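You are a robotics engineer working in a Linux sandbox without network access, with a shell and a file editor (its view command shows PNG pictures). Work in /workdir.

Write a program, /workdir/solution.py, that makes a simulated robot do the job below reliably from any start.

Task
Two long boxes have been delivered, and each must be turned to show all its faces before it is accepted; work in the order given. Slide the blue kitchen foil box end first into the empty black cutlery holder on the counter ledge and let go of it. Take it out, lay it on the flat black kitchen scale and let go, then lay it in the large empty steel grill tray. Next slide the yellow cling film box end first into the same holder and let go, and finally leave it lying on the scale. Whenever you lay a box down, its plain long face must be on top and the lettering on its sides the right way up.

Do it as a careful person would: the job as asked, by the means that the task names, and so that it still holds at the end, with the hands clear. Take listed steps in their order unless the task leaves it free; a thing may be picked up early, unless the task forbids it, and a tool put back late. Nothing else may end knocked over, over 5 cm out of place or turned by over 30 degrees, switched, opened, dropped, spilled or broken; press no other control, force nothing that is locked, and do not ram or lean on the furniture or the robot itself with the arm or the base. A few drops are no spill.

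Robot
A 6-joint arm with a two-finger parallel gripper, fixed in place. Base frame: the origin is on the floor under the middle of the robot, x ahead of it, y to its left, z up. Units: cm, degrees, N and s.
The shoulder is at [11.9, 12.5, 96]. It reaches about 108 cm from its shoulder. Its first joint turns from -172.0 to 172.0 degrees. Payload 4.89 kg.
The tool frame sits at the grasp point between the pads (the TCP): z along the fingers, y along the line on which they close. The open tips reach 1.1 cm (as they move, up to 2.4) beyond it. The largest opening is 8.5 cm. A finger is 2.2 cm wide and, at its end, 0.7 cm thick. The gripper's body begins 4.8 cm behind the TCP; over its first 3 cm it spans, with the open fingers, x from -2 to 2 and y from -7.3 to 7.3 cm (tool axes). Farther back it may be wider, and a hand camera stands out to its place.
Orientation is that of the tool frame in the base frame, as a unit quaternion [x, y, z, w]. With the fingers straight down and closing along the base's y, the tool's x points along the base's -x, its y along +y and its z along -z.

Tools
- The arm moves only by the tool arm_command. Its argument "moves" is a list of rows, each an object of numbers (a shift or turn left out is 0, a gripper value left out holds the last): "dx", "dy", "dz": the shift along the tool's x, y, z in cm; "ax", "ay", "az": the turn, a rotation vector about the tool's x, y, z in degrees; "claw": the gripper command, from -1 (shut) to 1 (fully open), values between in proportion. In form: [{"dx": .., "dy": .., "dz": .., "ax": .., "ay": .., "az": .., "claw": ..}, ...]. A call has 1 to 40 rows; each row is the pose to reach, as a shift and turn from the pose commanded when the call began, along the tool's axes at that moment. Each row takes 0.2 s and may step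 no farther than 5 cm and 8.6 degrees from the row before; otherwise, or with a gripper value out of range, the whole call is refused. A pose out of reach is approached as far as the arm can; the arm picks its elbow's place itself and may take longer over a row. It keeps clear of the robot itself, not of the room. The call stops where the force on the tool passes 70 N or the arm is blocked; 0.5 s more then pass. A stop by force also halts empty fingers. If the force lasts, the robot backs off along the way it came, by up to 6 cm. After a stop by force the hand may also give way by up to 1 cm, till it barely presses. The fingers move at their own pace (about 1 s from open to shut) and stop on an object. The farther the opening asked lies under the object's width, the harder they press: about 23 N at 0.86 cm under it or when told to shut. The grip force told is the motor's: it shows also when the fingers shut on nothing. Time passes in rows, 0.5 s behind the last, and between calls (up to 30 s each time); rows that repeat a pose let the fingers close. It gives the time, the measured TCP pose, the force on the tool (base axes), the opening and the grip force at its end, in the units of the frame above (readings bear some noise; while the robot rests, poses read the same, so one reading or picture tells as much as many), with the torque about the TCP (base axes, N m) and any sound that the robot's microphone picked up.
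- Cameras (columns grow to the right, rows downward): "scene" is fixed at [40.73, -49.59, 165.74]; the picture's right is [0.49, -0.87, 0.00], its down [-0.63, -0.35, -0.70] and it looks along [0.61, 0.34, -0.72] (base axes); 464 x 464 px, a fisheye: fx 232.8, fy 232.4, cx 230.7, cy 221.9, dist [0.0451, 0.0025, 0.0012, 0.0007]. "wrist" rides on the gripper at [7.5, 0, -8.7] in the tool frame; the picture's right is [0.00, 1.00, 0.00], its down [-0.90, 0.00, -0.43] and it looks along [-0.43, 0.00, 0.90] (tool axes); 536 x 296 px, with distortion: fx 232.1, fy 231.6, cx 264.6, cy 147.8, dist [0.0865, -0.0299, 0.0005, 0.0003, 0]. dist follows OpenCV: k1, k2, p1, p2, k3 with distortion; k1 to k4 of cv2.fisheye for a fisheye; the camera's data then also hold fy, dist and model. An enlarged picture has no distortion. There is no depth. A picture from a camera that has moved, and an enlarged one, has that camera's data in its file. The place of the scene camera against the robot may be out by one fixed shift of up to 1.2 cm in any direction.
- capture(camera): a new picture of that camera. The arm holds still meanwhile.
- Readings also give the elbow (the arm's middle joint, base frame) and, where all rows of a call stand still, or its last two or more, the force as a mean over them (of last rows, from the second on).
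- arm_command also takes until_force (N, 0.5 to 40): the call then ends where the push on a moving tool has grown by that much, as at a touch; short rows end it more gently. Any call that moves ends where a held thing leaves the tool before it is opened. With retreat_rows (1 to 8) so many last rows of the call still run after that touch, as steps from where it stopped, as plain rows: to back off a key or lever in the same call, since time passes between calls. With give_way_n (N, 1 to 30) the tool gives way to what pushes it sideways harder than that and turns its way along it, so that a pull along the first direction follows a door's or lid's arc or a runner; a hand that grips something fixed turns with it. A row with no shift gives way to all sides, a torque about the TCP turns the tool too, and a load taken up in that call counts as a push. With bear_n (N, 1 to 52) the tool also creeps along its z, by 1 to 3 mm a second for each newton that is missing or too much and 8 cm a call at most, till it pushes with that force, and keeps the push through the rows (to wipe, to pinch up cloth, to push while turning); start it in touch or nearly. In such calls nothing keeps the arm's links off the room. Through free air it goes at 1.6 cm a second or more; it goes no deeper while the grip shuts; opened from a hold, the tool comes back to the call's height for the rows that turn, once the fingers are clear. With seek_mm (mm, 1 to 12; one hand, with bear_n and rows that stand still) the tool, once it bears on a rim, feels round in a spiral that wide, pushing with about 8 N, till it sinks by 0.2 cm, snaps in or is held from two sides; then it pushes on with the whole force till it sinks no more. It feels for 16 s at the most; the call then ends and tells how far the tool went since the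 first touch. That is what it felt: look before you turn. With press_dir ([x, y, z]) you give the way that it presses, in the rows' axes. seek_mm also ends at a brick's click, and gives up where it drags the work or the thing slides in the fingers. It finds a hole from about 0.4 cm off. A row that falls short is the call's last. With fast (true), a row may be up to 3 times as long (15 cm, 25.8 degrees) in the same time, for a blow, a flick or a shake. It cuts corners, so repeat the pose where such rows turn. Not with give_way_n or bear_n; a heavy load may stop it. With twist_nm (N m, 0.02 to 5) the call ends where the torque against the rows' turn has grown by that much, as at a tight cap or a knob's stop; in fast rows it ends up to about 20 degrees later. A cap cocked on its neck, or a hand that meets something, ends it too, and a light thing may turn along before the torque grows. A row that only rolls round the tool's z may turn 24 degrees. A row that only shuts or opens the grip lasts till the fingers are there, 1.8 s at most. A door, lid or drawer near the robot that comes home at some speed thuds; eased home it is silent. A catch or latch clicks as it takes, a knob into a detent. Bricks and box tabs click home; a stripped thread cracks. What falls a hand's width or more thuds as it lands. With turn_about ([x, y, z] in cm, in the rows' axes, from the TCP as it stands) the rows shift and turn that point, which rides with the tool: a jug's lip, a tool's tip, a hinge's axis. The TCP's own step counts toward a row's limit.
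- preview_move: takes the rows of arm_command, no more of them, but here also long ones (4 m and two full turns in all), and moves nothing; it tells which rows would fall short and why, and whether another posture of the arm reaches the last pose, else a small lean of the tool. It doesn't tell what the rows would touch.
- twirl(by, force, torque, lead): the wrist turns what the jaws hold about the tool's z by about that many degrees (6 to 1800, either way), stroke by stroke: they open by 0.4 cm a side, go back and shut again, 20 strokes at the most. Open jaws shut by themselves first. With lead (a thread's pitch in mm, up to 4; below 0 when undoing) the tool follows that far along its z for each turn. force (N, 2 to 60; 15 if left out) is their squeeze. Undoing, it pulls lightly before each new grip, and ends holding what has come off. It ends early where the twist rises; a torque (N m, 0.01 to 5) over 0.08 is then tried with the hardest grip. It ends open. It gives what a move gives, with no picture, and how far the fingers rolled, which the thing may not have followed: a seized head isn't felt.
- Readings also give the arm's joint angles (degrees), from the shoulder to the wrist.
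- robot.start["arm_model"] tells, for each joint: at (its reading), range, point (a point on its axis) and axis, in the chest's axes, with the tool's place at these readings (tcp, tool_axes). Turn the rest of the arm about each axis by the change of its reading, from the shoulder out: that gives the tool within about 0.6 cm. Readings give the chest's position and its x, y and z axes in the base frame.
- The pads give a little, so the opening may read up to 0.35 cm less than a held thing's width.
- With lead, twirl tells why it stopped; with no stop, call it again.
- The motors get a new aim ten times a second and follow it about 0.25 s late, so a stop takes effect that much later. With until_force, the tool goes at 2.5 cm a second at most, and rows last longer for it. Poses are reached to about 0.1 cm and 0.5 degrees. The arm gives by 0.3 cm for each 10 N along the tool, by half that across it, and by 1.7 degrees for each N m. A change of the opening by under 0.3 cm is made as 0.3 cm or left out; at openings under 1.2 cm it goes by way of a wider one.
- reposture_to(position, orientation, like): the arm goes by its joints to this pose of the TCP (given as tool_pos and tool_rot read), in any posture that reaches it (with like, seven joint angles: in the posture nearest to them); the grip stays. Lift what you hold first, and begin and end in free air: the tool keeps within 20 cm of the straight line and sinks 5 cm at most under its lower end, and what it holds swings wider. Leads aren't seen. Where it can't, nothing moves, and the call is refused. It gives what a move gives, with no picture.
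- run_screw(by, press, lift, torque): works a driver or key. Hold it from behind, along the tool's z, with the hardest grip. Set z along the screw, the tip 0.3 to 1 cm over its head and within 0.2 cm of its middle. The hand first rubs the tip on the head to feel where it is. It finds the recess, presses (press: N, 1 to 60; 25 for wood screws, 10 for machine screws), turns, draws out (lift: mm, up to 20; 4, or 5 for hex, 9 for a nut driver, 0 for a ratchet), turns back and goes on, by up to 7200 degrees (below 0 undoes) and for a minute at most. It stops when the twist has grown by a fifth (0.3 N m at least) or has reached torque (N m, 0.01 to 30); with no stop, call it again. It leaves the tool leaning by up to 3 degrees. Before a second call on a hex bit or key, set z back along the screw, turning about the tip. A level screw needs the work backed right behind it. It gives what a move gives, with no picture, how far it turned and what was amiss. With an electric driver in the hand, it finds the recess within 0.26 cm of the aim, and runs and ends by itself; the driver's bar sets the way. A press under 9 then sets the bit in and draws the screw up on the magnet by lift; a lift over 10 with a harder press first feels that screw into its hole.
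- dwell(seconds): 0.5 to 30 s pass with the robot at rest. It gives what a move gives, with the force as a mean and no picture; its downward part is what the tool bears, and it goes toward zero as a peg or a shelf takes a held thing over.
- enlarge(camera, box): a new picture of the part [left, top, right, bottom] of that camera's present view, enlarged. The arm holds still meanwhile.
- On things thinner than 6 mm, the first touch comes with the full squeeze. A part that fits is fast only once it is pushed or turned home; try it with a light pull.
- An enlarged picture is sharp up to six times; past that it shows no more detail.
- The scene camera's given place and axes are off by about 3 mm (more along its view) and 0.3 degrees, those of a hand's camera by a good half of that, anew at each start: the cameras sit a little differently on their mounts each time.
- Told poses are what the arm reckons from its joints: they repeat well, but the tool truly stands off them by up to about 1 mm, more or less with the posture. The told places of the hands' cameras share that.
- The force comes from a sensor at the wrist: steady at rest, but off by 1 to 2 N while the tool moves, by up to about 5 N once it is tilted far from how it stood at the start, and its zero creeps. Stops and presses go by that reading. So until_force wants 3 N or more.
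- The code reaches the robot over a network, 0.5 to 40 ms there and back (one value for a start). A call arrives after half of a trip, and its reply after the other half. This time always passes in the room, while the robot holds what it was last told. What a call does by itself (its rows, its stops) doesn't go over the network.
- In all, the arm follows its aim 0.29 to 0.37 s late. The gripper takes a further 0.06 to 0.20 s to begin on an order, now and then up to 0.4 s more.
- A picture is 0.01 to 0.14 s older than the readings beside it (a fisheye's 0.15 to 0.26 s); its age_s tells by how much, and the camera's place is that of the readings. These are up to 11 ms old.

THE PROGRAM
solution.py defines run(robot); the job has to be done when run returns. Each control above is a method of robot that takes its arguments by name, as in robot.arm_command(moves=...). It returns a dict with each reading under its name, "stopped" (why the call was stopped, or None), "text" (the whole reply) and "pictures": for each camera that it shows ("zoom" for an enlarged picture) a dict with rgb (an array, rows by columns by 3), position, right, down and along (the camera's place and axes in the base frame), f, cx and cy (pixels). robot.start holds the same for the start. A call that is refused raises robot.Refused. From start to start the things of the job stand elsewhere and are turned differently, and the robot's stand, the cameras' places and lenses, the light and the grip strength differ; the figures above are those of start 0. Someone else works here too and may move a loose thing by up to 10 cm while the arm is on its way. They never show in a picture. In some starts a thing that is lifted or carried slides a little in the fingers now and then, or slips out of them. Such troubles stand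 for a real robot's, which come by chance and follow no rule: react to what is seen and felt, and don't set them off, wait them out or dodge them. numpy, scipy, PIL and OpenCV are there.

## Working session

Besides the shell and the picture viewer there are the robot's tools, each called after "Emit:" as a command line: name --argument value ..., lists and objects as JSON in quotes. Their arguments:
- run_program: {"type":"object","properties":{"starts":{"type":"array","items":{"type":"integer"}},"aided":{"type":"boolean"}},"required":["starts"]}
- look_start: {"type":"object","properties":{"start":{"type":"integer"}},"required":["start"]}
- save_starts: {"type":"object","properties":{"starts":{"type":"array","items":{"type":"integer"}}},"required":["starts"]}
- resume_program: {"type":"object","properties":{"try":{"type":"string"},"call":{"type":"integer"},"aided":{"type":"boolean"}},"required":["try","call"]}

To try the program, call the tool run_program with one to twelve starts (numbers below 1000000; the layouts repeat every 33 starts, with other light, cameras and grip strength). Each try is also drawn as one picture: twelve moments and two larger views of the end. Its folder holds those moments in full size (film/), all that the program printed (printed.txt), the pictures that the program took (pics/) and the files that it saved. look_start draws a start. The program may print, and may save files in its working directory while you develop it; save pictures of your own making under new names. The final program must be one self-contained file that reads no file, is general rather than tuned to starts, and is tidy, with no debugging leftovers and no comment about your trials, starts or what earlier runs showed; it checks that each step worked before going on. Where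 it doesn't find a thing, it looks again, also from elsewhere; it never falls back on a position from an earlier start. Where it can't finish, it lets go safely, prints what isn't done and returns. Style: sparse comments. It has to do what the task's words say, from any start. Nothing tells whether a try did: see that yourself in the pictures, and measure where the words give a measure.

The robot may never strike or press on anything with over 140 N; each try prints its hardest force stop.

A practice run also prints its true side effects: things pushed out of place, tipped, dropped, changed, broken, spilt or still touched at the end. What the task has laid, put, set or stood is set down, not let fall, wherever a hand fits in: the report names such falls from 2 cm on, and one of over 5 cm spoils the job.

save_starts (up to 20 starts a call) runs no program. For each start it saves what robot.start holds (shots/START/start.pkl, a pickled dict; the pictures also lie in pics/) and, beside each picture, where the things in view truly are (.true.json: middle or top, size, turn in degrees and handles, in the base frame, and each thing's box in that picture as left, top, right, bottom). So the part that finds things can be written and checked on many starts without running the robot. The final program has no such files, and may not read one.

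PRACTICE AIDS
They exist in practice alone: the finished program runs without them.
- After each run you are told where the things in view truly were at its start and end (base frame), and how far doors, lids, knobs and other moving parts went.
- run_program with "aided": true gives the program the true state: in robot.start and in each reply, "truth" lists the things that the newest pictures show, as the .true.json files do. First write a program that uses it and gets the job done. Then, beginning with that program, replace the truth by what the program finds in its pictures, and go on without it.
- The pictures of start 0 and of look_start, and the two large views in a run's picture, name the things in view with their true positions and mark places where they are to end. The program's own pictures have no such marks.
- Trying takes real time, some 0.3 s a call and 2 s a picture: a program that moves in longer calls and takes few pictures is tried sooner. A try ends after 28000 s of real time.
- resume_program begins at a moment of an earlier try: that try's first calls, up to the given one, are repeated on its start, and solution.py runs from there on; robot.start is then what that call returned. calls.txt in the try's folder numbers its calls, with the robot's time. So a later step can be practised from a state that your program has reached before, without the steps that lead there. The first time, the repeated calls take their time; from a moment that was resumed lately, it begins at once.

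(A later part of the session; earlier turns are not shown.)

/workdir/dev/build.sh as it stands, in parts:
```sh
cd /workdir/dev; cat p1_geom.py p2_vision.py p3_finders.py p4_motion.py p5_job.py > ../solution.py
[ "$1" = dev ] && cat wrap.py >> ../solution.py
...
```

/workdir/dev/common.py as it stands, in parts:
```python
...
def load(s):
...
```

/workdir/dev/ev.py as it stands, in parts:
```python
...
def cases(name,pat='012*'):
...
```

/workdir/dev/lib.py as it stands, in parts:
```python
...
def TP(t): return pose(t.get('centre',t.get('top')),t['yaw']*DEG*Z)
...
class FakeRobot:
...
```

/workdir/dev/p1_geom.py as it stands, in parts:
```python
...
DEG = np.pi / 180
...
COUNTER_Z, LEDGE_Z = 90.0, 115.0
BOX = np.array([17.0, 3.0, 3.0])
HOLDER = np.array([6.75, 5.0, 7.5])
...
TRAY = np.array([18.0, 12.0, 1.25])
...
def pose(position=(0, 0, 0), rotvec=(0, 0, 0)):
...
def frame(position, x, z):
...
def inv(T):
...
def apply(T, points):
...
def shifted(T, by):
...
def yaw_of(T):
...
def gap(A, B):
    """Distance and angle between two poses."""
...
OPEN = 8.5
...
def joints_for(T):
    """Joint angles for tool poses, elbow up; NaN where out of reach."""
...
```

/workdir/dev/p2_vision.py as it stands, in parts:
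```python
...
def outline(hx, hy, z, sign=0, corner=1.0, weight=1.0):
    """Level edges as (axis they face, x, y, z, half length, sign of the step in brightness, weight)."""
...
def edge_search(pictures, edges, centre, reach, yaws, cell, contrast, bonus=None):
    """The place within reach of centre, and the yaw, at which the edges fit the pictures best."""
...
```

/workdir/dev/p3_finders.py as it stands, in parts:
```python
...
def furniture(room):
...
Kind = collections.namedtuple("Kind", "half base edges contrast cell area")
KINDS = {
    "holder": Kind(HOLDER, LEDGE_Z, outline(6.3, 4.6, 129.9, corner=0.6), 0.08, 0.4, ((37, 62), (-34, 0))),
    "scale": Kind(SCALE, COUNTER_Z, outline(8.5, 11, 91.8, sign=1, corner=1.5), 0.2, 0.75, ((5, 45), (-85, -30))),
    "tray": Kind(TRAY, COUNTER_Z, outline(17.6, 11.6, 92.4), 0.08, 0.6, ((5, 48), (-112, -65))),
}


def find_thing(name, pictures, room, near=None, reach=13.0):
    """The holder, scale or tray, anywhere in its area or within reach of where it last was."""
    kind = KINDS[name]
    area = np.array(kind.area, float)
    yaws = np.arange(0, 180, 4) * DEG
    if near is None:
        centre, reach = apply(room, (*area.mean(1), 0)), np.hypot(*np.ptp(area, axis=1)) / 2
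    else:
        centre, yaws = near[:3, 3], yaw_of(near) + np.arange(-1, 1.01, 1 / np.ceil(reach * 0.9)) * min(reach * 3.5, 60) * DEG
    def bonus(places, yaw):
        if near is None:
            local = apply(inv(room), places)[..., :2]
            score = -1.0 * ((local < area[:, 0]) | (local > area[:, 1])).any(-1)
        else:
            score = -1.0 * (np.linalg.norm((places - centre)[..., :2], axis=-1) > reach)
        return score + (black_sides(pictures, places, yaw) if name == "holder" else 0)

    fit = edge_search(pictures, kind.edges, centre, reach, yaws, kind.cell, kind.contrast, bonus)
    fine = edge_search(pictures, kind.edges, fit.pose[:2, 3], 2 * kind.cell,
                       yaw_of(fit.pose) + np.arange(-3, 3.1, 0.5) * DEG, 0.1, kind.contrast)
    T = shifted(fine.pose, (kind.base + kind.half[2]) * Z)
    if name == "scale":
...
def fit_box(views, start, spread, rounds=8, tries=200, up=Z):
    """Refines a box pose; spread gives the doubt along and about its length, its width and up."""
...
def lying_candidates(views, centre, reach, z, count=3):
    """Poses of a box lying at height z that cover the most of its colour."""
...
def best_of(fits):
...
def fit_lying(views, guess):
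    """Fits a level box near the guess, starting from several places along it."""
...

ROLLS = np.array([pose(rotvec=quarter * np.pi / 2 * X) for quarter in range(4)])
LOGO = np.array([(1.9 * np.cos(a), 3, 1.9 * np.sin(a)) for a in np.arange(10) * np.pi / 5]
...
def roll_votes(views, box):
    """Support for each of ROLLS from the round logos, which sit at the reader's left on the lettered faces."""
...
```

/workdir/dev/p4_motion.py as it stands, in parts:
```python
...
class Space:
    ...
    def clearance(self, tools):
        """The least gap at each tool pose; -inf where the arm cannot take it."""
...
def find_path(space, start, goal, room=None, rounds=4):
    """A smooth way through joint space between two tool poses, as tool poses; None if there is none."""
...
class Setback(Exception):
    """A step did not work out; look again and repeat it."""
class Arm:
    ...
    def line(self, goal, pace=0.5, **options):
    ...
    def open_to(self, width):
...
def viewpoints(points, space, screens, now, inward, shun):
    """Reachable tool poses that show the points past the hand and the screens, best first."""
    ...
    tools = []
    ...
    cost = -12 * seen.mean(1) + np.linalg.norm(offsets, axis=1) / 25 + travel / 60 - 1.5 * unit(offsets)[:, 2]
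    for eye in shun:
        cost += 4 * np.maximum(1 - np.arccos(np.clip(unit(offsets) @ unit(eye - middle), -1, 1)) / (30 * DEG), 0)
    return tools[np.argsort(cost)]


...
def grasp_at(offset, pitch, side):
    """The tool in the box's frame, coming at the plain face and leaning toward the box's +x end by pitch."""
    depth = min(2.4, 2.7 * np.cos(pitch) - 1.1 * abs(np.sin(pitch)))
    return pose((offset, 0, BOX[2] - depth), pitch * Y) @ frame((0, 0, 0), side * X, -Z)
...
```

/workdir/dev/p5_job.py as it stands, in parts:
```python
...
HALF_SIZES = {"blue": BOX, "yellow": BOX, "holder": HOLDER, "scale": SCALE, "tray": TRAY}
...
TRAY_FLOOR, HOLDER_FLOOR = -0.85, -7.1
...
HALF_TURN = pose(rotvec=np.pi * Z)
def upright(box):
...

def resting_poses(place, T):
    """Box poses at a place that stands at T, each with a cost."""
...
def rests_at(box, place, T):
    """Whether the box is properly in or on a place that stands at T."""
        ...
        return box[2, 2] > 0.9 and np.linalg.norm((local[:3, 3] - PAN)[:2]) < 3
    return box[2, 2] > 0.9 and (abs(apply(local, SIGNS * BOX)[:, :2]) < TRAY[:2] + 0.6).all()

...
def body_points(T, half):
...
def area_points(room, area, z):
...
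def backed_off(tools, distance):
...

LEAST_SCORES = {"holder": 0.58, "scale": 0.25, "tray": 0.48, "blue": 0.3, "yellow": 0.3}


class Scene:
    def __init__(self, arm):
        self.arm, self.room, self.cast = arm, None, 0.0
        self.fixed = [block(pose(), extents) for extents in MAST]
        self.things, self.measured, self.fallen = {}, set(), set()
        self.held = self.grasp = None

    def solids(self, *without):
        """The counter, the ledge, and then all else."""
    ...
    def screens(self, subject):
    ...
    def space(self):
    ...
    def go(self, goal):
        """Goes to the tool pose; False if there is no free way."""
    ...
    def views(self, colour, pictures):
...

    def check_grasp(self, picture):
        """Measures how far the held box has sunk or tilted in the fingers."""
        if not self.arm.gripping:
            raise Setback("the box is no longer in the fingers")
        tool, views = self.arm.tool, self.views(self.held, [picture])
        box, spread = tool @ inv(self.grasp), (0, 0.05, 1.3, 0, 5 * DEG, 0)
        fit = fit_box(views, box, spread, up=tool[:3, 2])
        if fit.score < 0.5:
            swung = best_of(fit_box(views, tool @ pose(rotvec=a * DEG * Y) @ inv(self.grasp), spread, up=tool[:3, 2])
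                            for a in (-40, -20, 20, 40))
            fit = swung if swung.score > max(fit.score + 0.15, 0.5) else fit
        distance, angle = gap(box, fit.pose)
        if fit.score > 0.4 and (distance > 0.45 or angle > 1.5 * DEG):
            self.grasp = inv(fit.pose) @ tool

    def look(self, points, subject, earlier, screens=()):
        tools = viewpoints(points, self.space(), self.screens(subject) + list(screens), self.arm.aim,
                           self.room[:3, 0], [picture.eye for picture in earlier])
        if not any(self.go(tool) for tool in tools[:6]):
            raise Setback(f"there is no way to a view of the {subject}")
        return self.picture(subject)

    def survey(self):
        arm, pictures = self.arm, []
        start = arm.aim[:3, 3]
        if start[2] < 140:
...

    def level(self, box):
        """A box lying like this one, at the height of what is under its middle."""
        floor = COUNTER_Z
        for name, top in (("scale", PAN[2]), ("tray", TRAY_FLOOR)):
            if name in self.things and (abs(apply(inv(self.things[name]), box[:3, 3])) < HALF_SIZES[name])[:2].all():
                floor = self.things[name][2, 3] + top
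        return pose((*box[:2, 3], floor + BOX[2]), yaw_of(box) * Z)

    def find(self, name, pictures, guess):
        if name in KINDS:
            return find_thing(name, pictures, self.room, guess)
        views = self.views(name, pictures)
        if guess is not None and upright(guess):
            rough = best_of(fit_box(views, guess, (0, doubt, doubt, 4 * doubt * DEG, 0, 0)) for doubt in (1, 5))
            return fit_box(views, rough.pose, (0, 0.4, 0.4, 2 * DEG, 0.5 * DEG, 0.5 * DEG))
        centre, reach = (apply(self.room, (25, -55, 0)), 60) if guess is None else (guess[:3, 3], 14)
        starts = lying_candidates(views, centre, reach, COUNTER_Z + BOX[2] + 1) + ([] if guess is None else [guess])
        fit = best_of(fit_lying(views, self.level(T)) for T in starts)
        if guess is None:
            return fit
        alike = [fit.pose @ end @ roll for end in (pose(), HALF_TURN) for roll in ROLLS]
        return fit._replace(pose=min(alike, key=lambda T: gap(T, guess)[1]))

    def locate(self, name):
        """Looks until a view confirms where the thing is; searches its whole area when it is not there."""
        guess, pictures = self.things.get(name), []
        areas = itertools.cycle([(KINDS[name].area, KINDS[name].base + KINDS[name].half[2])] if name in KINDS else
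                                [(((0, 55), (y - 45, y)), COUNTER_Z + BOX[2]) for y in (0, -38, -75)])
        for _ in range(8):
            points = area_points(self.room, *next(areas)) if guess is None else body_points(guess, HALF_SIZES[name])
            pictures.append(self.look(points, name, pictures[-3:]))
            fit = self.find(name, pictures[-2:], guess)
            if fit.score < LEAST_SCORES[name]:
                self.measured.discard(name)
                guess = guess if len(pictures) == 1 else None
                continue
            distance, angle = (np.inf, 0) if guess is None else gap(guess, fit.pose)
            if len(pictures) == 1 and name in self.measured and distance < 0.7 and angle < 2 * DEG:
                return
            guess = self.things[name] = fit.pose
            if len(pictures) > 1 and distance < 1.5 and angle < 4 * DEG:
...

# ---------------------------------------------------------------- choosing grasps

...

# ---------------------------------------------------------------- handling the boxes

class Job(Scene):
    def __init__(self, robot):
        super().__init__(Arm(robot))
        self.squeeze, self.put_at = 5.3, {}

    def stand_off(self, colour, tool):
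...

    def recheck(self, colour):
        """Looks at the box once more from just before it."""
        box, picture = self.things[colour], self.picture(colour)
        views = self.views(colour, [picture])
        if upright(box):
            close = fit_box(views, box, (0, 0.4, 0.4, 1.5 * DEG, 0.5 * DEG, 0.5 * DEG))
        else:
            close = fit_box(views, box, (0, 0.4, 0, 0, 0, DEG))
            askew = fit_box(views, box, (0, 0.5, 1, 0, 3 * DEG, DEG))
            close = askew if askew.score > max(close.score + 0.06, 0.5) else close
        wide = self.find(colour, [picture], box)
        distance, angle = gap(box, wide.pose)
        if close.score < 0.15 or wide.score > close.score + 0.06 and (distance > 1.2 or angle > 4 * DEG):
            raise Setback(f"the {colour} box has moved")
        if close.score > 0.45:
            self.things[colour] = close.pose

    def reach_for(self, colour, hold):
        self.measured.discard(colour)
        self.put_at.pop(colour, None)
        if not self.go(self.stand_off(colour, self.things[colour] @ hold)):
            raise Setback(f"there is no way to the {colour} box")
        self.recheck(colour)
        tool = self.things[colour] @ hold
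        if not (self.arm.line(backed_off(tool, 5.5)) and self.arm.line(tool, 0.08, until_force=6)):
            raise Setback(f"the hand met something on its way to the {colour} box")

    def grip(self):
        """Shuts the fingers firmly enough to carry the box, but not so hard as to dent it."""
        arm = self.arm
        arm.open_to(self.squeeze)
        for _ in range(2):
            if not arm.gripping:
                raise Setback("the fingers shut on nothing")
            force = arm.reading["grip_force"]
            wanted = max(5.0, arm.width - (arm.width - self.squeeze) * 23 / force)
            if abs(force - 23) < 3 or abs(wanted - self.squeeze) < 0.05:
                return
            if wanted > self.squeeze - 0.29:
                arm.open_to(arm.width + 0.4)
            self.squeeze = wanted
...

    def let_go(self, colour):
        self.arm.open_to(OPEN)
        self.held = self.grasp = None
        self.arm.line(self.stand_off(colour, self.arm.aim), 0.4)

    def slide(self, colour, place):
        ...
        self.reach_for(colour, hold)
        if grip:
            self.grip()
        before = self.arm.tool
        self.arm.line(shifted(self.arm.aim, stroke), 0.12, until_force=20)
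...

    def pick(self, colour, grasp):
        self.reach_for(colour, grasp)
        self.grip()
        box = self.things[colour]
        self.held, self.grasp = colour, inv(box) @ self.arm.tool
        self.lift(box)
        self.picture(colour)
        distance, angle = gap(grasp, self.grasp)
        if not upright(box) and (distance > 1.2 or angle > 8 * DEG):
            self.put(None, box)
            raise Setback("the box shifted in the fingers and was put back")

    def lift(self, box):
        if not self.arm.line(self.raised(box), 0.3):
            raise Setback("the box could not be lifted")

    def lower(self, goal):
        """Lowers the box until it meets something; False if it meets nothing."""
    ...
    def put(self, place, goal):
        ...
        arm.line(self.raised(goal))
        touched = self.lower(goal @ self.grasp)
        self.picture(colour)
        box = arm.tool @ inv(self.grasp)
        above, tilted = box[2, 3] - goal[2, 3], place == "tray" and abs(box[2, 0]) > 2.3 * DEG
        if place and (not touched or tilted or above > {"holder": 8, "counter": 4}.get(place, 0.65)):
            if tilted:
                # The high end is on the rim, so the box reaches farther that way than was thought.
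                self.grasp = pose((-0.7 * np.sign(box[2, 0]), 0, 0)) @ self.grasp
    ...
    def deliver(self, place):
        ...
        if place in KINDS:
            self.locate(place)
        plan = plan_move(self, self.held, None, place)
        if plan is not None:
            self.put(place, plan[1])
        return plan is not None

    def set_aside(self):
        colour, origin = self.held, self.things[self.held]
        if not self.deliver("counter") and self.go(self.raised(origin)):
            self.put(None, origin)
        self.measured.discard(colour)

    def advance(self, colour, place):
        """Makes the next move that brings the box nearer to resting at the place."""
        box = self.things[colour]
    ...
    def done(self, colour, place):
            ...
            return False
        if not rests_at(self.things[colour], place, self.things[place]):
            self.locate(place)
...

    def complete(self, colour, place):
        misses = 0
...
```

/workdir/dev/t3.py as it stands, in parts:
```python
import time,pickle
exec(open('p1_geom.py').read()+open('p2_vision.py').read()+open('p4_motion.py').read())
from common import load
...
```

```bash
cd /workdir/dev; cat > t17.py <<'E'
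from ev import *
def plumb(box):
    return frame((*box[:2, 3], LEDGE_Z + HOLDER[2] + HOLDER_FLOOR + BOX[0]), np.sign(box[2, 0]) * Z, box[:3, 2] * (1, 1, 0))
for col in ('blue','yellow'):
  for s,es,ps,j,t in cases(col):
    g=es[-1]['things'].get(col)
    if g is None or not upright(g) or abs(t['tilt']-90)>1: continue
    v=j.views(col,ps)
    rough = best_of(fit_box(v, plumb(g), (0, d, d, 4*d*DEG, 0, 0)) for d in (1, 5))
    fit = fit_box(v, rough.pose, (0, .4, .4, 2*DEG, 0, 0))
    lean = fit_box(v, fit.pose, (0, 2, 2, 5*DEG, 8*DEG, 8*DEG))
    d=(fit.pose[:3,3]-t['centre'])@fit.pose[:3,:3]
    print(s,col[0],[e['n'] for e in es],'dist %.0f'%np.linalg.norm(ps[-1].eye-t['centre']),d[1:].round(2),'roll %.1f'%(gap(fit.pose,plumb(g))[1]/DEG),'s%.2f v%.2f'%(fit.score,fit.seen),'lean %.1f %.2f'%(np.arccos(abs(lean.pose[2,0]))/DEG,lean.score))
E
python3 t17.py > /tmp/t17.txt; grep "," /tmp/t17.txt; echo; grep -v "," /tmp/t17.txt | head -44
```

```text
0 b [39, 41] dist 29 [-0.21  0.02] roll 1.6 s0.81 v1.14 lean 1.1 0.81
1 b [44, 46] dist 29 [ 0.16 -0.29] roll 6.7 s0.72 v1.17 lean 2.0 0.75
1 b [46, 48] dist 28 [-0.2   0.18] roll 0.3 s0.68 v1.17 lean 3.2 0.69
10 b [54, 56] dist 28 [0.05 0.01] roll 2.7 s0.62 v1.18 lean 0.8 0.64
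20 b [50, 52] dist 28 [-0.02  0.01] roll 0.5 s0.75 v1.17 lean 0.8 0.74
21 b [36, 38] dist 28 [-0.25  0.23] roll 6.3 s0.78 v1.14 lean 0.7 0.78
21 b [38, 40] dist 28 [-0.27  0.01] roll 6.6 s0.79 v1.13 lean 0.5 0.80
21 b [40, 42] dist 27 [-1.   -0.91] roll 7.3 s0.64 v1.14 lean 0.5 0.64
21 b [57, 59] dist 27 [-0.   -0.11] roll 39.1 s0.70 v1.20 lean 3.0 0.70
21 b [59, 61] dist 28 [ 0.   -0.27] roll 10.4 s0.75 v1.20 lean 0.9 0.73
21 b [61, 63] dist 28 [-0.3  -0.07] roll 2.0 s0.65 v1.17 lean 0.5 0.63
21 b [70, 72] dist 28 [-0.32 -0.29] roll 2.2 s0.73 v1.18 lean 0.3 0.72
21 b [72, 74] dist 27 [ 0.05 -0.26] roll 12.4 s0.74 v1.17 lean 2.2 0.74
22 b [36, 38] dist 29 [-0.02  0.18] roll 2.4 s0.77 v1.18 lean 1.1 0.81
24 b [52, 54] dist 29 [0.09 0.1 ] roll 4.1 s0.77 v1.17 lean 2.5 0.77
24 b [54, 56] dist 28 [0.28 0.2 ] roll 2.0 s0.78 v1.17 lean 2.0 0.81
27 b [43, 45] dist 27 [0.32 0.06] roll 0.9 s0.82 v1.14 lean 0.6 0.82
28 b [38, 40] dist 29 [-0.32  0.25] roll 0.5 s0.79 v1.19 lean 0.9 0.76
3 b [55, 57] dist 27 [-0.13  0.3 ] roll 1.9 s0.82 v1.14 lean 0.5 0.82
0 y [140, 142] dist 29 [-0.14 -0.01] roll 0.3 s0.82 v1.14 lean 1.5 0.82
1 y [154, 156] dist 29 [-0.14 -0.02] roll 3.8 s0.78 v1.17 lean 2.2 0.79
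10 y [153, 155] dist 27 [ 0.25 -0.78] roll 3.3 s0.62 v1.14 lean 2.1 0.62
20 y [162, 164] dist 28 [-0.14  0.09] roll 0.6 s0.83 v1.17 lean 2.6 0.86
22 y [141, 143] dist 28 [0.04 0.12] roll 1.2 s0.79 v1.18 lean 2.2 0.84
24 y [137, 139] dist 29 [-0.05  0.19] roll 1.3 s0.81 v1.18 lean 2.4 0.82
27 y [152, 154] dist 29 [-0.23  0.07] roll 1.8 s0.80 v1.18 lean 1.5 0.87
28 y [203, 205] dist 28 [-0.07 -0.35] roll 0.5 s0.76 v1.27 lean 2.2 0.81
3 y [171, 173] dist 28 [0.06 0.2 ] roll 1.7 s0.78 v1.18 lean 1.1 0.82

0 b [39] dist 29 [-0.2   0.56] roll 2.0 s0.83 v0.58 lean 2.8 0.83
0 b [47] dist 23 [-0.22 -0.1 ] roll 0.4 s0.75 v0.54 lean 0.0 0.75
1 b [44] dist 29 [0.03 0.85] roll 5.2 s0.80 v0.58 lean 1.0 0.79
1 b [54] dist 24 [0.03 0.03] roll 1.4 s0.82 v0.54 lean 0.7 0.82
10 b [54] dist 28 [ 0.1  -1.05] roll 1.4 s0.71 v0.58 lean 8.4 0.79
10 b [62] dist 23 [-0.01 -0.72] roll 1.6 s0.77 v0.54 lean 1.0 0.76
20 b [50] dist 29 [-0.05  0.2 ] roll 2.6 s0.75 v0.57 lean 1.4 0.72
20 b [58] dist 24 [-0.04 -0.08] roll 1.8 s0.83 v0.54 lean 4.2 0.83
21 b [36] dist 28 [-0.08  0.3 ] roll 0.2 s0.77 v0.58 lean 4.7 0.81
21 b [48] dist 21 [-0.32  0.19] roll 29.7 s0.61 v0.30 lean 6.8 0.65
21 b [57] dist 27 [ 1.64 -0.83] roll 6.1 s0.68 v0.60 lean 4.7 0.69
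21 b [65] dist 23 [ 0.28 -0.08] roll 0.0 s0.66 v0.54 lean 4.3 0.74
21 b [70] dist 27 [-0.39 -0.19] roll 1.4 s0.79 v0.58 lean 3.7 0.81
21 b [76] dist 23 [-0.1  -0.13] roll 14.9 s0.62 v0.56 lean 4.3 0.64
22 b [36] dist 29 [0.04 0.29] roll 2.3 s0.85 v0.58 lean 1.9 0.84
22 b [44] dist 23 [ 0.02 -0.26] roll 0.8 s0.76 v0.54 lean 2.4 0.74
24 b [52] dist 30 [0.09 1.17] roll 2.2 s0.83 v0.58 lean 0.4 0.82
24 b [62] dist 24 [ 0.02 -0.01] roll 0.2 s0.72 v0.54 lean 1.7 0.61
27 b [43] dist 28 [0.2  0.15] roll 0.9 s0.81 v0.58 lean 3.6 0.80
27 b [51] dist 22 [ 0.23 -0.44] roll 1.2 s0.75 v0.54 lean 2.3 0.77
28 b [38] dist 28 [-0.15  0.42] roll 1.9 s0.83 v0.58 lean 3.5 0.83
28 b [46] dist 23 [-0.18 -0.09] roll 0.5 s0.79 v0.58 lean 4.6 0.76
3 b [55] dist 28 [0.   0.44] roll 1.3 s0.81 v0.58 lean 4.5 0.83
3 b [63] dist 22 [ 0.1  -0.14] roll 1.2 s0.76 v0.54 lean 1.7 0.76
0 y [140] dist 29 [-0.14  0.2 ] roll 1.5 s0.86 v0.58 lean 5.2 0.88
0 y [144] dist 23 [-0.19 -0.23] roll 0.8 s0.60 v0.54 lean 1.7 0.60
1 y [154] dist 29 [-0.16  0.36] roll 6.5 s0.87 v0.58 lean 0.8 0.87
1 y [158] dist 24 [-0.02 -0.14] roll 4.7 s0.75 v0.54 lean 1.9 0.74
10 y [153] dist 29 [ 0.05 -1.72] roll 0.5 s0.75 v0.58 lean 8.5 0.85
10 y [157] dist 23 [ 0.07 -0.84] roll 1.8 s0.50 v0.54 lean 0.8 0.49
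20 y [162] dist 28 [-0.61  0.15] roll 0.2 s0.86 v0.57 lean 0.4 0.83
20 y [166] dist 24 [0.06 1.05] roll 0.1 s0.82 v0.34 lean 2.7 0.82
22 y [141] dist 30 [-0.07  0.18] roll 0.9 s0.88 v0.58 lean 0.4 0.87
22 y [145] dist 23 [ 0.05 -0.3 ] roll 0.7 s0.70 v0.54 lean 4.7 0.70
24 y [137] dist 29 [0.14 0.54] roll 2.4 s0.84 v0.58 lean 5.3 0.87
24 y [141] dist 24 [ 0.01 -0.14] roll 1.0 s0.67 v0.54 lean 2.8 0.64
27 y [152] dist 29 [-0.1   0.18] roll 1.5 s0.86 v0.58 lean 4.3 0.87
27 y [156] dist 23 [-0.14 -0.19] roll 0.9 s0.59 v0.54 lean 1.7 0.58
28 y [203] dist 29 [-0.13  0.35] roll 10.2 s0.81 v0.67 lean 1.1 0.79
28 y [207] dist 23 [ 0.2  -0.15] roll 6.8 s0.73 v0.58 lean 7.0 0.73
3 y [171] dist 28 [-0.14  0.26] roll 0.4 s0.87 v0.58 lean 3.5 0.87
3 y [175] dist 23 [-0.14 -0.34] roll 0.3 s0.63 v0.54 lean 3.4 0.63
```

```bash
cd /workdir; awk '/DONE blue tray/,0' runs/012_start22/trace.txt | cut -c1-150 | grep -v "find " | sed -n 8,48p; grep -h "find \(blue\|yellow\)" runs/012*/trace.txt | sed 's/\[[0-9, ]*\]//' | awk '{s=substr($3,2); if (s<0.56 && $12 ~ /^0/) print}' | sort -k3 | head -20
```

```text
  faces [ 1. -1. -1. -1.] up 1.0
  located yellow err -0.08 -0.02 0.00 yaw 0.5 tilt 0/0.0
  recheck err -0.08 0.05 0.00 yaw 0.3 tilt 0/0.0
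  grip 5.30 5.63 23.3
  in hand [118] off 1.0 depth 1.97 pitch 5.5 side -1 err -0.00 0.03 -0.43 yaw 0.3 tilt 0/0.5
 picked yellow off 1.0 depth 2.40 pitch 5.0 side -1 t=1032
  in hand [120] off 0.9 depth 1.90 pitch 3.3 side -1 err -0.04 0.12 -0.43 yaw -1.1 tilt 40/33.7
  in hand [122] off 0.9 depth 1.90 pitch 3.3 side -1 err -0.05 0.12 -0.52 yaw 0.6 tilt 40/33.7
  in hand [124] off 0.9 depth 1.74 pitch 1.7 side -1 err 0.10 0.05 -0.55 yaw 1.9 tilt 40/32.0
  in hand [126] off 0.9 depth 0.56 pitch 2.5 side -1 err 0.82 0.08 -0.74 yaw -2.7 tilt 53/45.6
  in hand [128] off 1.1 depth 0.93 pitch 5.9 side -1 err 0.70 0.10 -0.54 yaw 0.7 tilt 53/48.8
  located holder err -0.31 0.22 0.00 yaw -0.5 tilt 0/0.0
  in hand [130] off 0.9 depth -0.18 pitch 3.6 side -1 err 1.19 -0.03 -1.00 yaw 3.7 tilt 94/87.9
     [134] [73.84, 17.68, 134.74] [2.9, 2.5, -3.7] 5.63 23.3 stopped in row 10: the force on the tool changed by as much as was ask []
     [135] [73.85, 17.67, 134.75] [2.9, 2.0, -4.3] 5.63 23.1 stopped in row 4: the force on the tool changed by as much as was aske []
  lower True 1.42
  in hand [136] off 1.3 depth 0.27 pitch 10.4 side -1 err 1.13 -0.02 -0.84 yaw -0.6 tilt 96/83.2
 put holder yaw 90
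  faces [0. 0. 0. 0.] up -0.1
  located yellow err 0.15 0.17 -0.47 yaw 13.4 tilt 90/84.4
DONE yellow holder [143]
  recheck err 0.17 0.10 -1.62 yaw 5.2 tilt 90/85.2
  grip 6.23 6.83 33.2
  in hand [159] off 1.1 depth 2.84 pitch 10.7 side -1 err 0.24 0.13 -0.25 yaw 41.9 tilt 89/89.5
 picked yellow off 1.0 depth 2.32 pitch 15.0 side -1 t=1378
     [160] [78.23, 10.99, 154.84] [2.1, 1.5, -3.4] 6.12 2.2 stopped in row 4: the held thing left the tool; the commanded pose is  []
  !! locate the arm was stopped on its way
  !! locate there is no way to a view of the yellow
  !! locate there is no way to a view of the yellow
  !! locate there is no way to a view of the yellow
  !! locate there is no way to a view of the yellow
  !! locate there is no way to a view of the yellow
  !! locate there is no way to a view of the yellow
  !! locate there is no way to a view of the yellow
  !! locate there is no way to a view of the yellow
  !! locate there is no way to a view of the yellow
  !! locate there is no way to a view of the yellow
  !! locate there is no way to a view of the yellow
  !! locate there is no way to a view of the yellow
  !! locate there is no way to a view of the yellow
  !! complete too many setbacks
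   find blue  s0.41 v0.49 err 0.11 0.37 0.00 yaw -0.1 tilt 0/0.0
   find blue  s0.42 v0.94 err -0.20 0.42 0.00 yaw -0.1 tilt 0/0.0
   find blue  s0.47 v0.58 err 0.01 0.28 0.00 yaw -0.4 tilt 0/0.0
   find yellow  s0.55 v0.90 err -0.29 0.26 0.00 yaw 0.0 tilt 0/0.0
   find yellow  s0.55 v1.81 err -0.21 0.15 0.00 yaw -0.3 tilt 0/0.0
```

```bash
cd /workdir/dev; python3 - <<'E'
import re
s=open('p3_finders.py').read()
s=s.replace('''    "tray": Kind(TRAY, COUNTER_Z, outline(17.6, 11.6, 92.4), 0.08, 0.6, ((5, 48), (-112, -65))),
''','''    "tray": Kind(TRAY, COUNTER_Z, outline(17.6, 11.6, 92.4) + outline(17.5, 11.5, 90.3, weight=0.7), 0.08, 0.6,
                 ((5, 48), (-112, -65))),
''')
s=s.replace('''def find_thing(name, pictures, room, near=None, reach=13.0):''','''def fit_thing(name, pictures, near, reach):
    kind, yaws = KINDS[name], yaw_of(near) + np.arange(-3, 3.1, 0.5) * DEG
    return edge_search(pictures, kind.edges, near[:2, 3], reach, yaws, 0.1, kind.contrast)


def find_thing(name, pictures, room, near=None, reach=13.0):''')
s=s.replace('''    fit = edge_search(pictures, kind.edges, centre, reach, yaws, kind.cell, kind.contrast, bonus)
    fine = edge_search(pictures, kind.edges, fit.pose[:2, 3], 2 * kind.cell,
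                       yaw_of(fit.pose) + np.arange(-3, 3.1, 0.5) * DEG, 0.1, kind.contrast)
''','''    rough = edge_search(pictures, kind.edges, centre, reach, yaws, kind.cell, kind.contrast, bonus)
    fine = fit_thing(name, pictures, rough.pose, 2 * kind.cell)
''')
open('p3_finders.py','w').write(s)
E
cat > t18.py <<'E'
from ev import *
rng=np.random.default_rng(0)
name=sys.argv[1];R=[]
for s,es,ps,j,t in cases(name):
    g=es[-1]['things'].get(name)
    if g is None or (t.get('tilt') or 0)>3: continue
    T=TP(t)@pose((0,-1.8,-.9)) if name=='scale' else TP(t)
    T=T@pose((*rng.normal(size=2)*.2,0))
    best=find_thing(name,ps,j.room,T).score;near=fit_thing(name,ps,T,.6).score
    a=rng.uniform(0,7);D=shifted(T,rng.uniform(3,9)*np.array([np.cos(a),np.sin(a),0]))
    R.append((best,near,find_thing(name,ps,j.room,D).score,fit_thing(name,ps,D,.6).score,int(s)))
R=np.array(R);q=[0,2,5,10,25,50,75,90,95,98,100]
np.set_printoptions(linewidth=200)
print(name,len(R));print(' near true',np.percentile(R[:,1],q).round(2));print(' gap true',np.percentile(R[:,0]-R[:,1],q).round(2));print(' near moved',np.percentile(R[:,3],q).round(2));print(' gap moved',np.percentile(R[:,2]-R[:,3],q).round(2))
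E
(python3 t18.py tray; ) & (python3 t18.py holder; python3 t18.py scale); wait
```

```text
holder 42
 near true [0.44 0.58 0.61 0.61 0.65 0.69 0.78 0.83 0.84 0.84 0.85]
 gap true [-0.09 -0.02 -0.01 -0.   -0.    0.    0.    0.03  0.04  0.05  0.05]
 near moved [0.27 0.27 0.29 0.29 0.33 0.36 0.4  0.42 0.49 0.55 0.55]
 gap moved [-0.04  0.03  0.14  0.23  0.28  0.36  0.45  0.48  0.49  0.5   0.5 ]
scale 45
 near true [0.33 0.35 0.36 0.39 0.47 0.51 0.59 0.62 0.64 0.65 0.67]
 gap true [-0.05 -0.02 -0.01 -0.   -0.    0.    0.    0.02  0.03  0.06  0.07]
 near moved [0.05 0.06 0.07 0.08 0.1  0.16 0.21 0.25 0.27 0.3  0.34]
 gap moved [0.11 0.12 0.16 0.17 0.27 0.37 0.45 0.49 0.53 0.55 0.59]
tray 54
 near true [0.32 0.38 0.38 0.43 0.53 0.58 0.63 0.68 0.73 0.78 0.78]
 gap true [-0.07 -0.02 -0.01 -0.   -0.    0.    0.    0.    0.01  0.01  0.01]
 near moved [0.16 0.18 0.19 0.21 0.25 0.29 0.34 0.39 0.42 0.45 0.47]
 gap moved [0.03 0.06 0.1  0.15 0.22 0.28 0.34 0.39 0.41 0.44 0.56]
```

```bash
cd /workdir/dev; cat > t19.py <<'E'
from ev import *
D=pickle.load(open('/workdir/runs/012_start22/log.pkl','rb'));e=D['log'][-1]
j=Job(FakeRobot(dict(tool_pos=[0,0,0],tool_rot=[0,0,0,1])));j.room=D['room'];j.fixed=furniture(j.room)+j.fixed;j.things=dict(e['things'])
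tool=e['tool'].copy();tool[:3,3]=[78.23,10.99,154.84]
j.things['yellow']=j.level(tool@inv(e['grasp']));j.arm.aim=j.stand_off('yellow',tool)
print(apply(inv(j.room),j.things['yellow'][:3,3]),joints_for(j.arm.aim)/DEG)
tools=viewpoints(body_points(j.things['yellow'],BOX),j.space(),j.screens('yellow'),j.arm.aim,j.room[:3,0],[])
print(len(tools))
for t in tools[:6]:
    print(apply(inv(j.room),t[:3,3]).round(),(joints_for(t)/DEG).round(),find_path(j.space(),j.arm.aim,t,j.room) is not None)
E
python3 t19.py; tail -5 ../runs/012_start22/calls.txt
```

```text
212 463.0 s arm_command
213 463.9 s arm_command
214 465.2 s arm_command
215 466.1 s arm_command
216 467.0 s arm_commandTraceback (most recent call last):
    m, n = a.shape[-2:]
    ^^^^
ValueError: not enough values to unpack (expected 2, got 0)

During handling of the above exception, another exception occurred:

Traceback (most recent call last):
  File "/workdir/dev/t19.py", line 5, in <module>
    j.things['yellow']=j.level(tool@inv(e['grasp']));j.arm.aim=j.stand_off('yellow',tool)
                                    ~~~^^^^^^^^^^^^
  File "p1_geom", line 67, in inv
numpy.linalg.LinAlgError: 0-dimensional array given. Array must be at least two-dimensional
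```

```bash
cd /workdir/dev; cat > t19.py <<'E'
from ev import *
D=pickle.load(open('/workdir/runs/012_start22/log.pkl','rb'))
for e in D['log'][-5:]: print(e['n'],e['held'],apply(inv(D['room']),e['things']['yellow'][:3,3]).round(),e['truth']['cling film box'])
E
python3 t19.py; grep "find yellow" ../runs/012_start22/trace.txt | tail -4
```

```text
169 None [ 48. -22.  93.] {'name': 'cling film box', 'centre': [79.3, 5.2, 139.0], 'size': [34.0, 6.0, 6.0], 'yaw': -117.0, 'tilt': 80, 'foot_top_z': [121.5, 156.4]}
171 None [ 48. -22.  93.] {'name': 'cling film box', 'centre': [79.3, 5.2, 139.0], 'size': [34.0, 6.0, 6.0], 'yaw': -117.0, 'tilt': 80, 'foot_top_z': [121.5, 156.4]}
173 None [ 48. -22.  93.] {'name': 'cling film box', 'centre': [79.3, 5.2, 139.0], 'size': [34.0, 6.0, 6.0], 'yaw': -117.0, 'tilt': 80, 'foot_top_z': [121.5, 156.4]}
175 None [ 48. -22.  93.] {'name': 'cling film box', 'centre': [79.3, 5.2, 139.0], 'size': [34.0, 6.0, 6.0], 'yaw': -117.0, 'tilt': 80, 'foot_top_z': [121.5, 156.4]}
177 None [ 48. -22.  93.] {'name': 'cling film box', 'centre': [79.3, 5.2, 139.0], 'size': [34.0, 6.0, 6.0], 'yaw': -117.0, 'tilt': 80, 'foot_top_z': [121.5, 156.4]}
   find yellow [169, 171] s0.00 v0.00 
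   find yellow [171, 173] s0.00 v0.00 
   find yellow [173, 175] s0.00 v0.00 
   find yellow [175, 177] s0.36 v0.16 err -128.39 37.27 -46.00 yaw 0.9 tilt 80/0.0
```

```bash
cd /workdir/dev; cp p5_job.py p5_old.txt; python3 - <<'E'
def sub(path,pairs):
    s=open(path).read()
    for a,b in pairs:
        assert s.count(a)==1,(path,a[:60],s.count(a))
        s=s.replace(a,b)
    open(path,'w').write(s)
def between(path,a,b,new):
    s=open(path).read();i=s.index(a);j=s.index(b,i);open(path,'w').write(s[:i]+new+s[j:])
sub('p4_motion.py',[('min(2.4, 2.7 * np.cos(pitch)','min(2.3, 2.55 * np.cos(pitch)'),
('''    for eye in shun:
''','''    if holding:
        cost += 3 * abs((tools @ inv(space.grasp))[:, 2, 0])
    for eye in shun:
''')])
P='p5_job.py'
sub(P,[('''def resting_poses(place, T):''','''def plumb(box):
    """A box standing like this one, but straight up and as high as on the holder's floor."""
    middle = (*box[:2, 3], LEDGE_Z + HOLDER[2] + HOLDER_FLOOR + BOX[0])
    return frame(middle, np.sign(box[2, 0]) * Z, box[:3, 2] * (1, 1, 0))


def resting_poses(place, T):'''),
('TRAY[:2] + 0.6','TRAY[:2] + 1.5'),
('LEAST_SCORES = {"holder": 0.58, "scale": 0.25, "tray": 0.48, "blue": 0.3, "yellow": 0.3}','LEAST_SCORES = {"holder": 0.56, "scale": 0.25, "tray": 0.37, "blue": 0.35, "yellow": 0.35}'),
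('''        self.held = self.grasp = None

    def solids''','''        self.held = self.grasp = self.seen_at = None

    def solids'''),
])
sub('p3_finders.py',[('''ROLLS = np.array(''','''def fit_standing(views, guess):
    """Fits a box on its end near the guess; a turned or a leaning one has to match clearly better."""
    fit = fit_box(views, guess, (0, 0.7, 0.7, 0, 0, 0))
    rough = best_of(fit_box(views, guess, (0, doubt, doubt, 4 * doubt * DEG, 0, 0)) for doubt in (2, 5))
    for spread in ((0, 0.4, 0.4, 2 * DEG, 0, 0), (0, 2, 2, 5 * DEG, 10 * DEG, 10 * DEG)):
        other = fit_box(views, rough.pose, spread)
        fit = other if other.score > fit.score + 0.12 else fit
    return fit


ROLLS = np.array(''')])
between(P,'    def check_grasp','    def survey','''    def check_grasp(self, picture):
        """Measures how far the held box has sunk or tilted in the fingers since it was last seen there."""
        if not self.arm.gripping:
            raise Setback("the box is no longer in the fingers")
        tool, views = self.arm.tool, self.views(self.held, [picture])
        box, spread = tool @ self.seen_at, (0, 0, 1.3, 0, 5 * DEG, 0)
        fit = fit_box(views, box, spread, up=tool[:3, 2])
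        if fit.score < 0.5:
            swung = best_of(fit_box(views, tool @ pose(rotvec=a * DEG * Y) @ self.seen_at, spread, up=tool[:3, 2])
                            for a in (-40, -20, 20, 40))
            fit = swung if swung.score > max(fit.score + 0.15, 0.5) else fit
        distance, angle = gap(box, fit.pose)
        if fit.score > 0.4 and (distance > 0.4 or angle > 2 * DEG):
            self.grasp, self.seen_at = inv(fit.pose) @ box @ self.grasp, inv(tool) @ fit.pose

    def look(self, points, subject, pictures, screens=()):
        """Adds a picture of the points from another side; False if there is no way to one."""
        tools = viewpoints(points, self.space(), self.screens(subject) + list(screens), self.arm.aim,
                           self.room[:3, 0], [picture.eye for picture in pictures[-3:]])
        arrived = any(self.go(tool) for tool in tools[:6])
        if arrived:
            pictures.append(self.picture(subject))
        return arrived

''')
between(P,'    def level(self, box):','# ---------------------------------------------------------------- choosing grasps','''    def level(self, box):
        """A box lying like this one on what is under its middle."""
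        floor = COUNTER_Z
        for T, half in self.solids("blue", "yellow", "holder"):
            top = T[2, 3] + (TRAY_FLOOR if half is TRAY else half[2])
            if floor < top < box[2, 3] and (abs(apply(inv(T), box[:3, 3])) < half)[:2].all():
                floor = top
        return pose((*box[:2, 3], floor + BOX[2]), yaw_of(box) * Z)

    def find(self, name, pictures, guess):
        if name in KINDS:
            return find_thing(name, pictures, self.room, guess)
        views = self.views(name, pictures)
        if guess is None:
            fits = [fit_lying(views, self.level(T)) for floor in (COUNTER_Z, LEDGE_Z)[:1 + (name in self.fallen)]
                    for T in lying_candidates(views, apply(self.room, (25, -55, 0)), 60, floor + BOX[2] + 1)]
            if name in self.fallen:
                fits.append(fit_standing(views, resting_poses("holder", self.things["holder"])[0][0]))
            return best_of(fit for fit in fits if fit.seen > 0.3)
        if upright(guess):
            return fit_standing(views, plumb(guess))
        starts = lying_candidates(views, guess[:3, 3], 14, guess[2, 3] + 1) + [guess]
        fit = best_of(fit_lying(views, self.level(T)) for T in starts)
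        alike = [fit.pose @ end @ roll for end in (pose(), HALF_TURN) for roll in ROLLS]
        return fit._replace(pose=min(alike, key=lambda T: gap(T, guess)[1]))

    def locate(self, name):
        """Looks until a view confirms where the thing is; searches its whole area when it is not there."""
        guess, pictures = self.things.get(name), []
        known = guess if name in self.measured and name in KINDS else None
        areas = itertools.cycle([(KINDS[name].area, KINDS[name].base + KINDS[name].half[2])] if name in KINDS else BOX_AREAS)
        for _ in range(9):
            points = area_points(self.room, *next(areas)) if guess is None else body_points(guess, HALF_SIZES[name])
            if not self.look(points, name, pictures):
                guess = None
                continue
            fit = self.find(name, pictures[-2:], guess)
            if known is not None and fit_thing(name, pictures[-2:], known, 0.6).score > max(fit.score - 0.08, LEAST_SCORES[name]):
                self.things[name] = known
                return
            if fit.score < LEAST_SCORES[name]:
                guess = guess if len(pictures) == 1 else None
                continue
            distance, angle = (np.inf, 0) if guess is None else gap(guess, fit.pose)
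            guess = self.things[name] = fit.pose
            if len(pictures) > 1 and distance < 1.5 and angle < 5 * DEG:
                if name not in KINDS:
                    self.read_faces(name, pictures[-2:])
                self.measured.add(name)
                return
        self.measured.discard(name)
        raise Setback(f"the {name} was not found")

    def read_faces(self, colour, pictures):
        """Tells from the logos where the plain face is; after a fall it looks until it has seen one."""
        box = self.things[colour]
        sides = apply(box if upright(box) else self.level(box), [(x, y, 0) for x in (-14, -7, 7, 14) for y in (-3, 3)])
        for _ in range(3):
            votes = roll_votes(self.views(colour, pictures), box)
            if votes.max() > 0.6:
                self.things[colour] = box @ ROLLS[votes.argmax()]
                break
            if colour not in self.fallen or not self.look(sides, colour, pictures, [(box, BOX)]):
                break
        self.fallen.discard(colour)


''')
sub(P,[('''

class Scene:''','''BOX_AREAS = [(((0, 55), (y - 45, y)), COUNTER_Z + BOX[2]) for y in (0, -38, -75)] + [(((35, 65), (-40, 5)), LEDGE_Z + 12)]


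class Scene:''')])
s=open(P).read().replace('"yellow": 0.35}\nBOX_AREAS','"yellow": 0.35}\nBOX_AREAS');open(P,'w').write(s)
between(P,'    def recheck(self, colour):','    def let_go','''    def recheck(self, colour):
        """Looks at the box once more from just before it."""
        box, picture = self.things[colour], self.picture(colour)
        views = self.views(colour, [picture])
        if upright(box):
            close = fit_box(views, box, (0, 0.5, 0.5, 3 * DEG, 2 * DEG, 2 * DEG))._replace(pose=box)
        else:
            close = fit_box(views, box, (0, 0.4, 0, 0, 0, DEG))
            askew = fit_box(views, box, (0, 0.5, 1.5, 0, 5 * DEG, DEG))
            propped = gap(box, askew.pose)[1] > 4 * DEG and askew.score > max(close.score + 0.1, 0.5)
            close = askew if propped else close
        wide = self.find(colour, [picture], box)
        distance, angle = gap(box, wide.pose)
        if close.score < 0.15 or wide.score > close.score + 0.08 and (distance > 1.2 or angle > 4 * DEG):
            raise Setback(f"the {colour} box has moved")
        if close.score > 0.45:
            self.things[colour] = close.pose

    def reach_for(self, colour, hold):
        self.measured.discard(colour)
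        self.put_at.pop(colour, None)
        if not self.go(self.stand_off(colour, self.things[colour] @ hold)):
            raise Setback(f"there is no way to the {colour} box")
        for short, pace, guard in ((5.5, 0.5, {}), (0, 0.08, {"until_force": 6})):
            self.recheck(colour)
            if not self.arm.line(backed_off(self.things[colour] @ hold, short), pace, **guard):
                raise Setback(f"the hand met something on its way to the {colour} box")

    def grip(self, colour):
        """Shuts the pads flat on the box, firmly enough to carry it but not so hard as to dent it."""
        arm = self.arm
        arm.open_to(self.squeeze)
        if arm.width > FLAT_GRIP:
            # The knuckles are on its edges, so it is nearer than was thought.
            arm.open_to(OPEN)
            arm.line(backed_off(arm.aim, 0.8))
            self.things[colour] = shifted(self.things[colour], -0.8 * arm.aim[:3, 2])
            arm.open_to(self.squeeze)
        for _ in range(2):
            if not arm.gripping or arm.width > FLAT_GRIP:
                raise Setback("the fingers did not get a flat grip")
            force = arm.reading["grip_force"]
            wanted = np.clip(arm.width - (arm.width - self.squeeze) * 23 / force, 5.0, 5.5)
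            if abs(force - 23) < 3 or abs(wanted - self.squeeze) < 0.05:
                return
            if wanted > self.squeeze - 0.29:
                arm.open_to(arm.width + 0.4)
            self.squeeze = wanted
            arm.open_to(wanted)

''')
sub(P,[('''        if grip:
            self.grip()
''','''        if grip:
            self.grip(colour)
'''),
('''# ---------------------------------------------------------------- handling the boxes

''','''# ---------------------------------------------------------------- handling the boxes

FLAT_GRIP = 2 * BOX[1] + 0.12
SEATING_PLAY = {"holder": 8, "scale": 1.3, "tray": 0.65, "counter": 4}


''')])
between(P,'    def pick(self, colour, grasp):','    def lift','''    def pick(self, colour, grasp):
        self.reach_for(colour, grasp)
        self.grip(colour)
        box, tool = self.things[colour], self.arm.tool
        fit = fit_box(self.views(colour, [self.arm.picture()]), box, (0, 0.2, 1, 0, 4 * DEG, 0.7 * DEG), up=tool[:3, 2])
        seen = fit.pose if fit.score > 0.45 and not upright(box) else box
        self.held, self.grasp, self.seen_at = colour, inv(box) @ tool, inv(tool) @ seen
        self.lift(box)
        self.picture(colour)
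        distance, angle = gap(grasp, self.grasp)
        if not upright(box) and (distance > 1.2 or angle > 8 * DEG):
            self.put(None, box)
            raise Setback("the box shifted in the fingers and was put back")

''')
between(P,'        touched = self.lower(goal @ self.grasp)','            if tilted:','''        touched = self.lower(goal @ self.grasp)
        if not upright(goal):
            self.picture(colour)
        box = arm.tool @ inv(self.grasp)
        above, tilted = box[2, 3] - goal[2, 3], place == "tray" and abs(box[2, 0]) > 2.3 * DEG
        if place and (not touched or tilted or above > SEATING_PLAY[place]):
''')
between(P,'        if not rests_at(self.things[colour], place, self.things[place]):','    def complete','''        self.locate(place)
        return rests_at(self.things[colour], place, self.things[place])

    def recover(self, colour):
        if self.held and self.arm.gripping:
            return
        if self.held:
            box = self.arm.tool @ inv(self.grasp)
            self.things[colour] = plumb(box) if rests_at(box, "holder", self.things["holder"]) else self.level(box)
            self.fallen.add(colour)
        self.measured.discard(colour)
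        self.let_go(colour)

''')
sub(P,[('''        self.arm.line(self.stand_off(colour, self.arm.aim), 0.4)
''','''        if -np.inf < self.space().clearance([self.arm.aim])[0] < 3:
            self.arm.line(self.stand_off(colour, self.arm.aim), 0.4)
''')])
E
grep -n "LEAST_SCORES = " -A4 p5_job.py
```

```text
71:LEAST_SCORES = {"holder": 0.56, "scale": 0.25, "tray": 0.37, "blue": 0.35, "yellow": 0.35}
72-BOX_AREAS = [(((0, 55), (y - 45, y)), COUNTER_Z + BOX[2]) for y in (0, -38, -75)] + [(((35, 65), (-40, 5)), LEDGE_Z + 12)]
73-
74-
75-class Scene:
```

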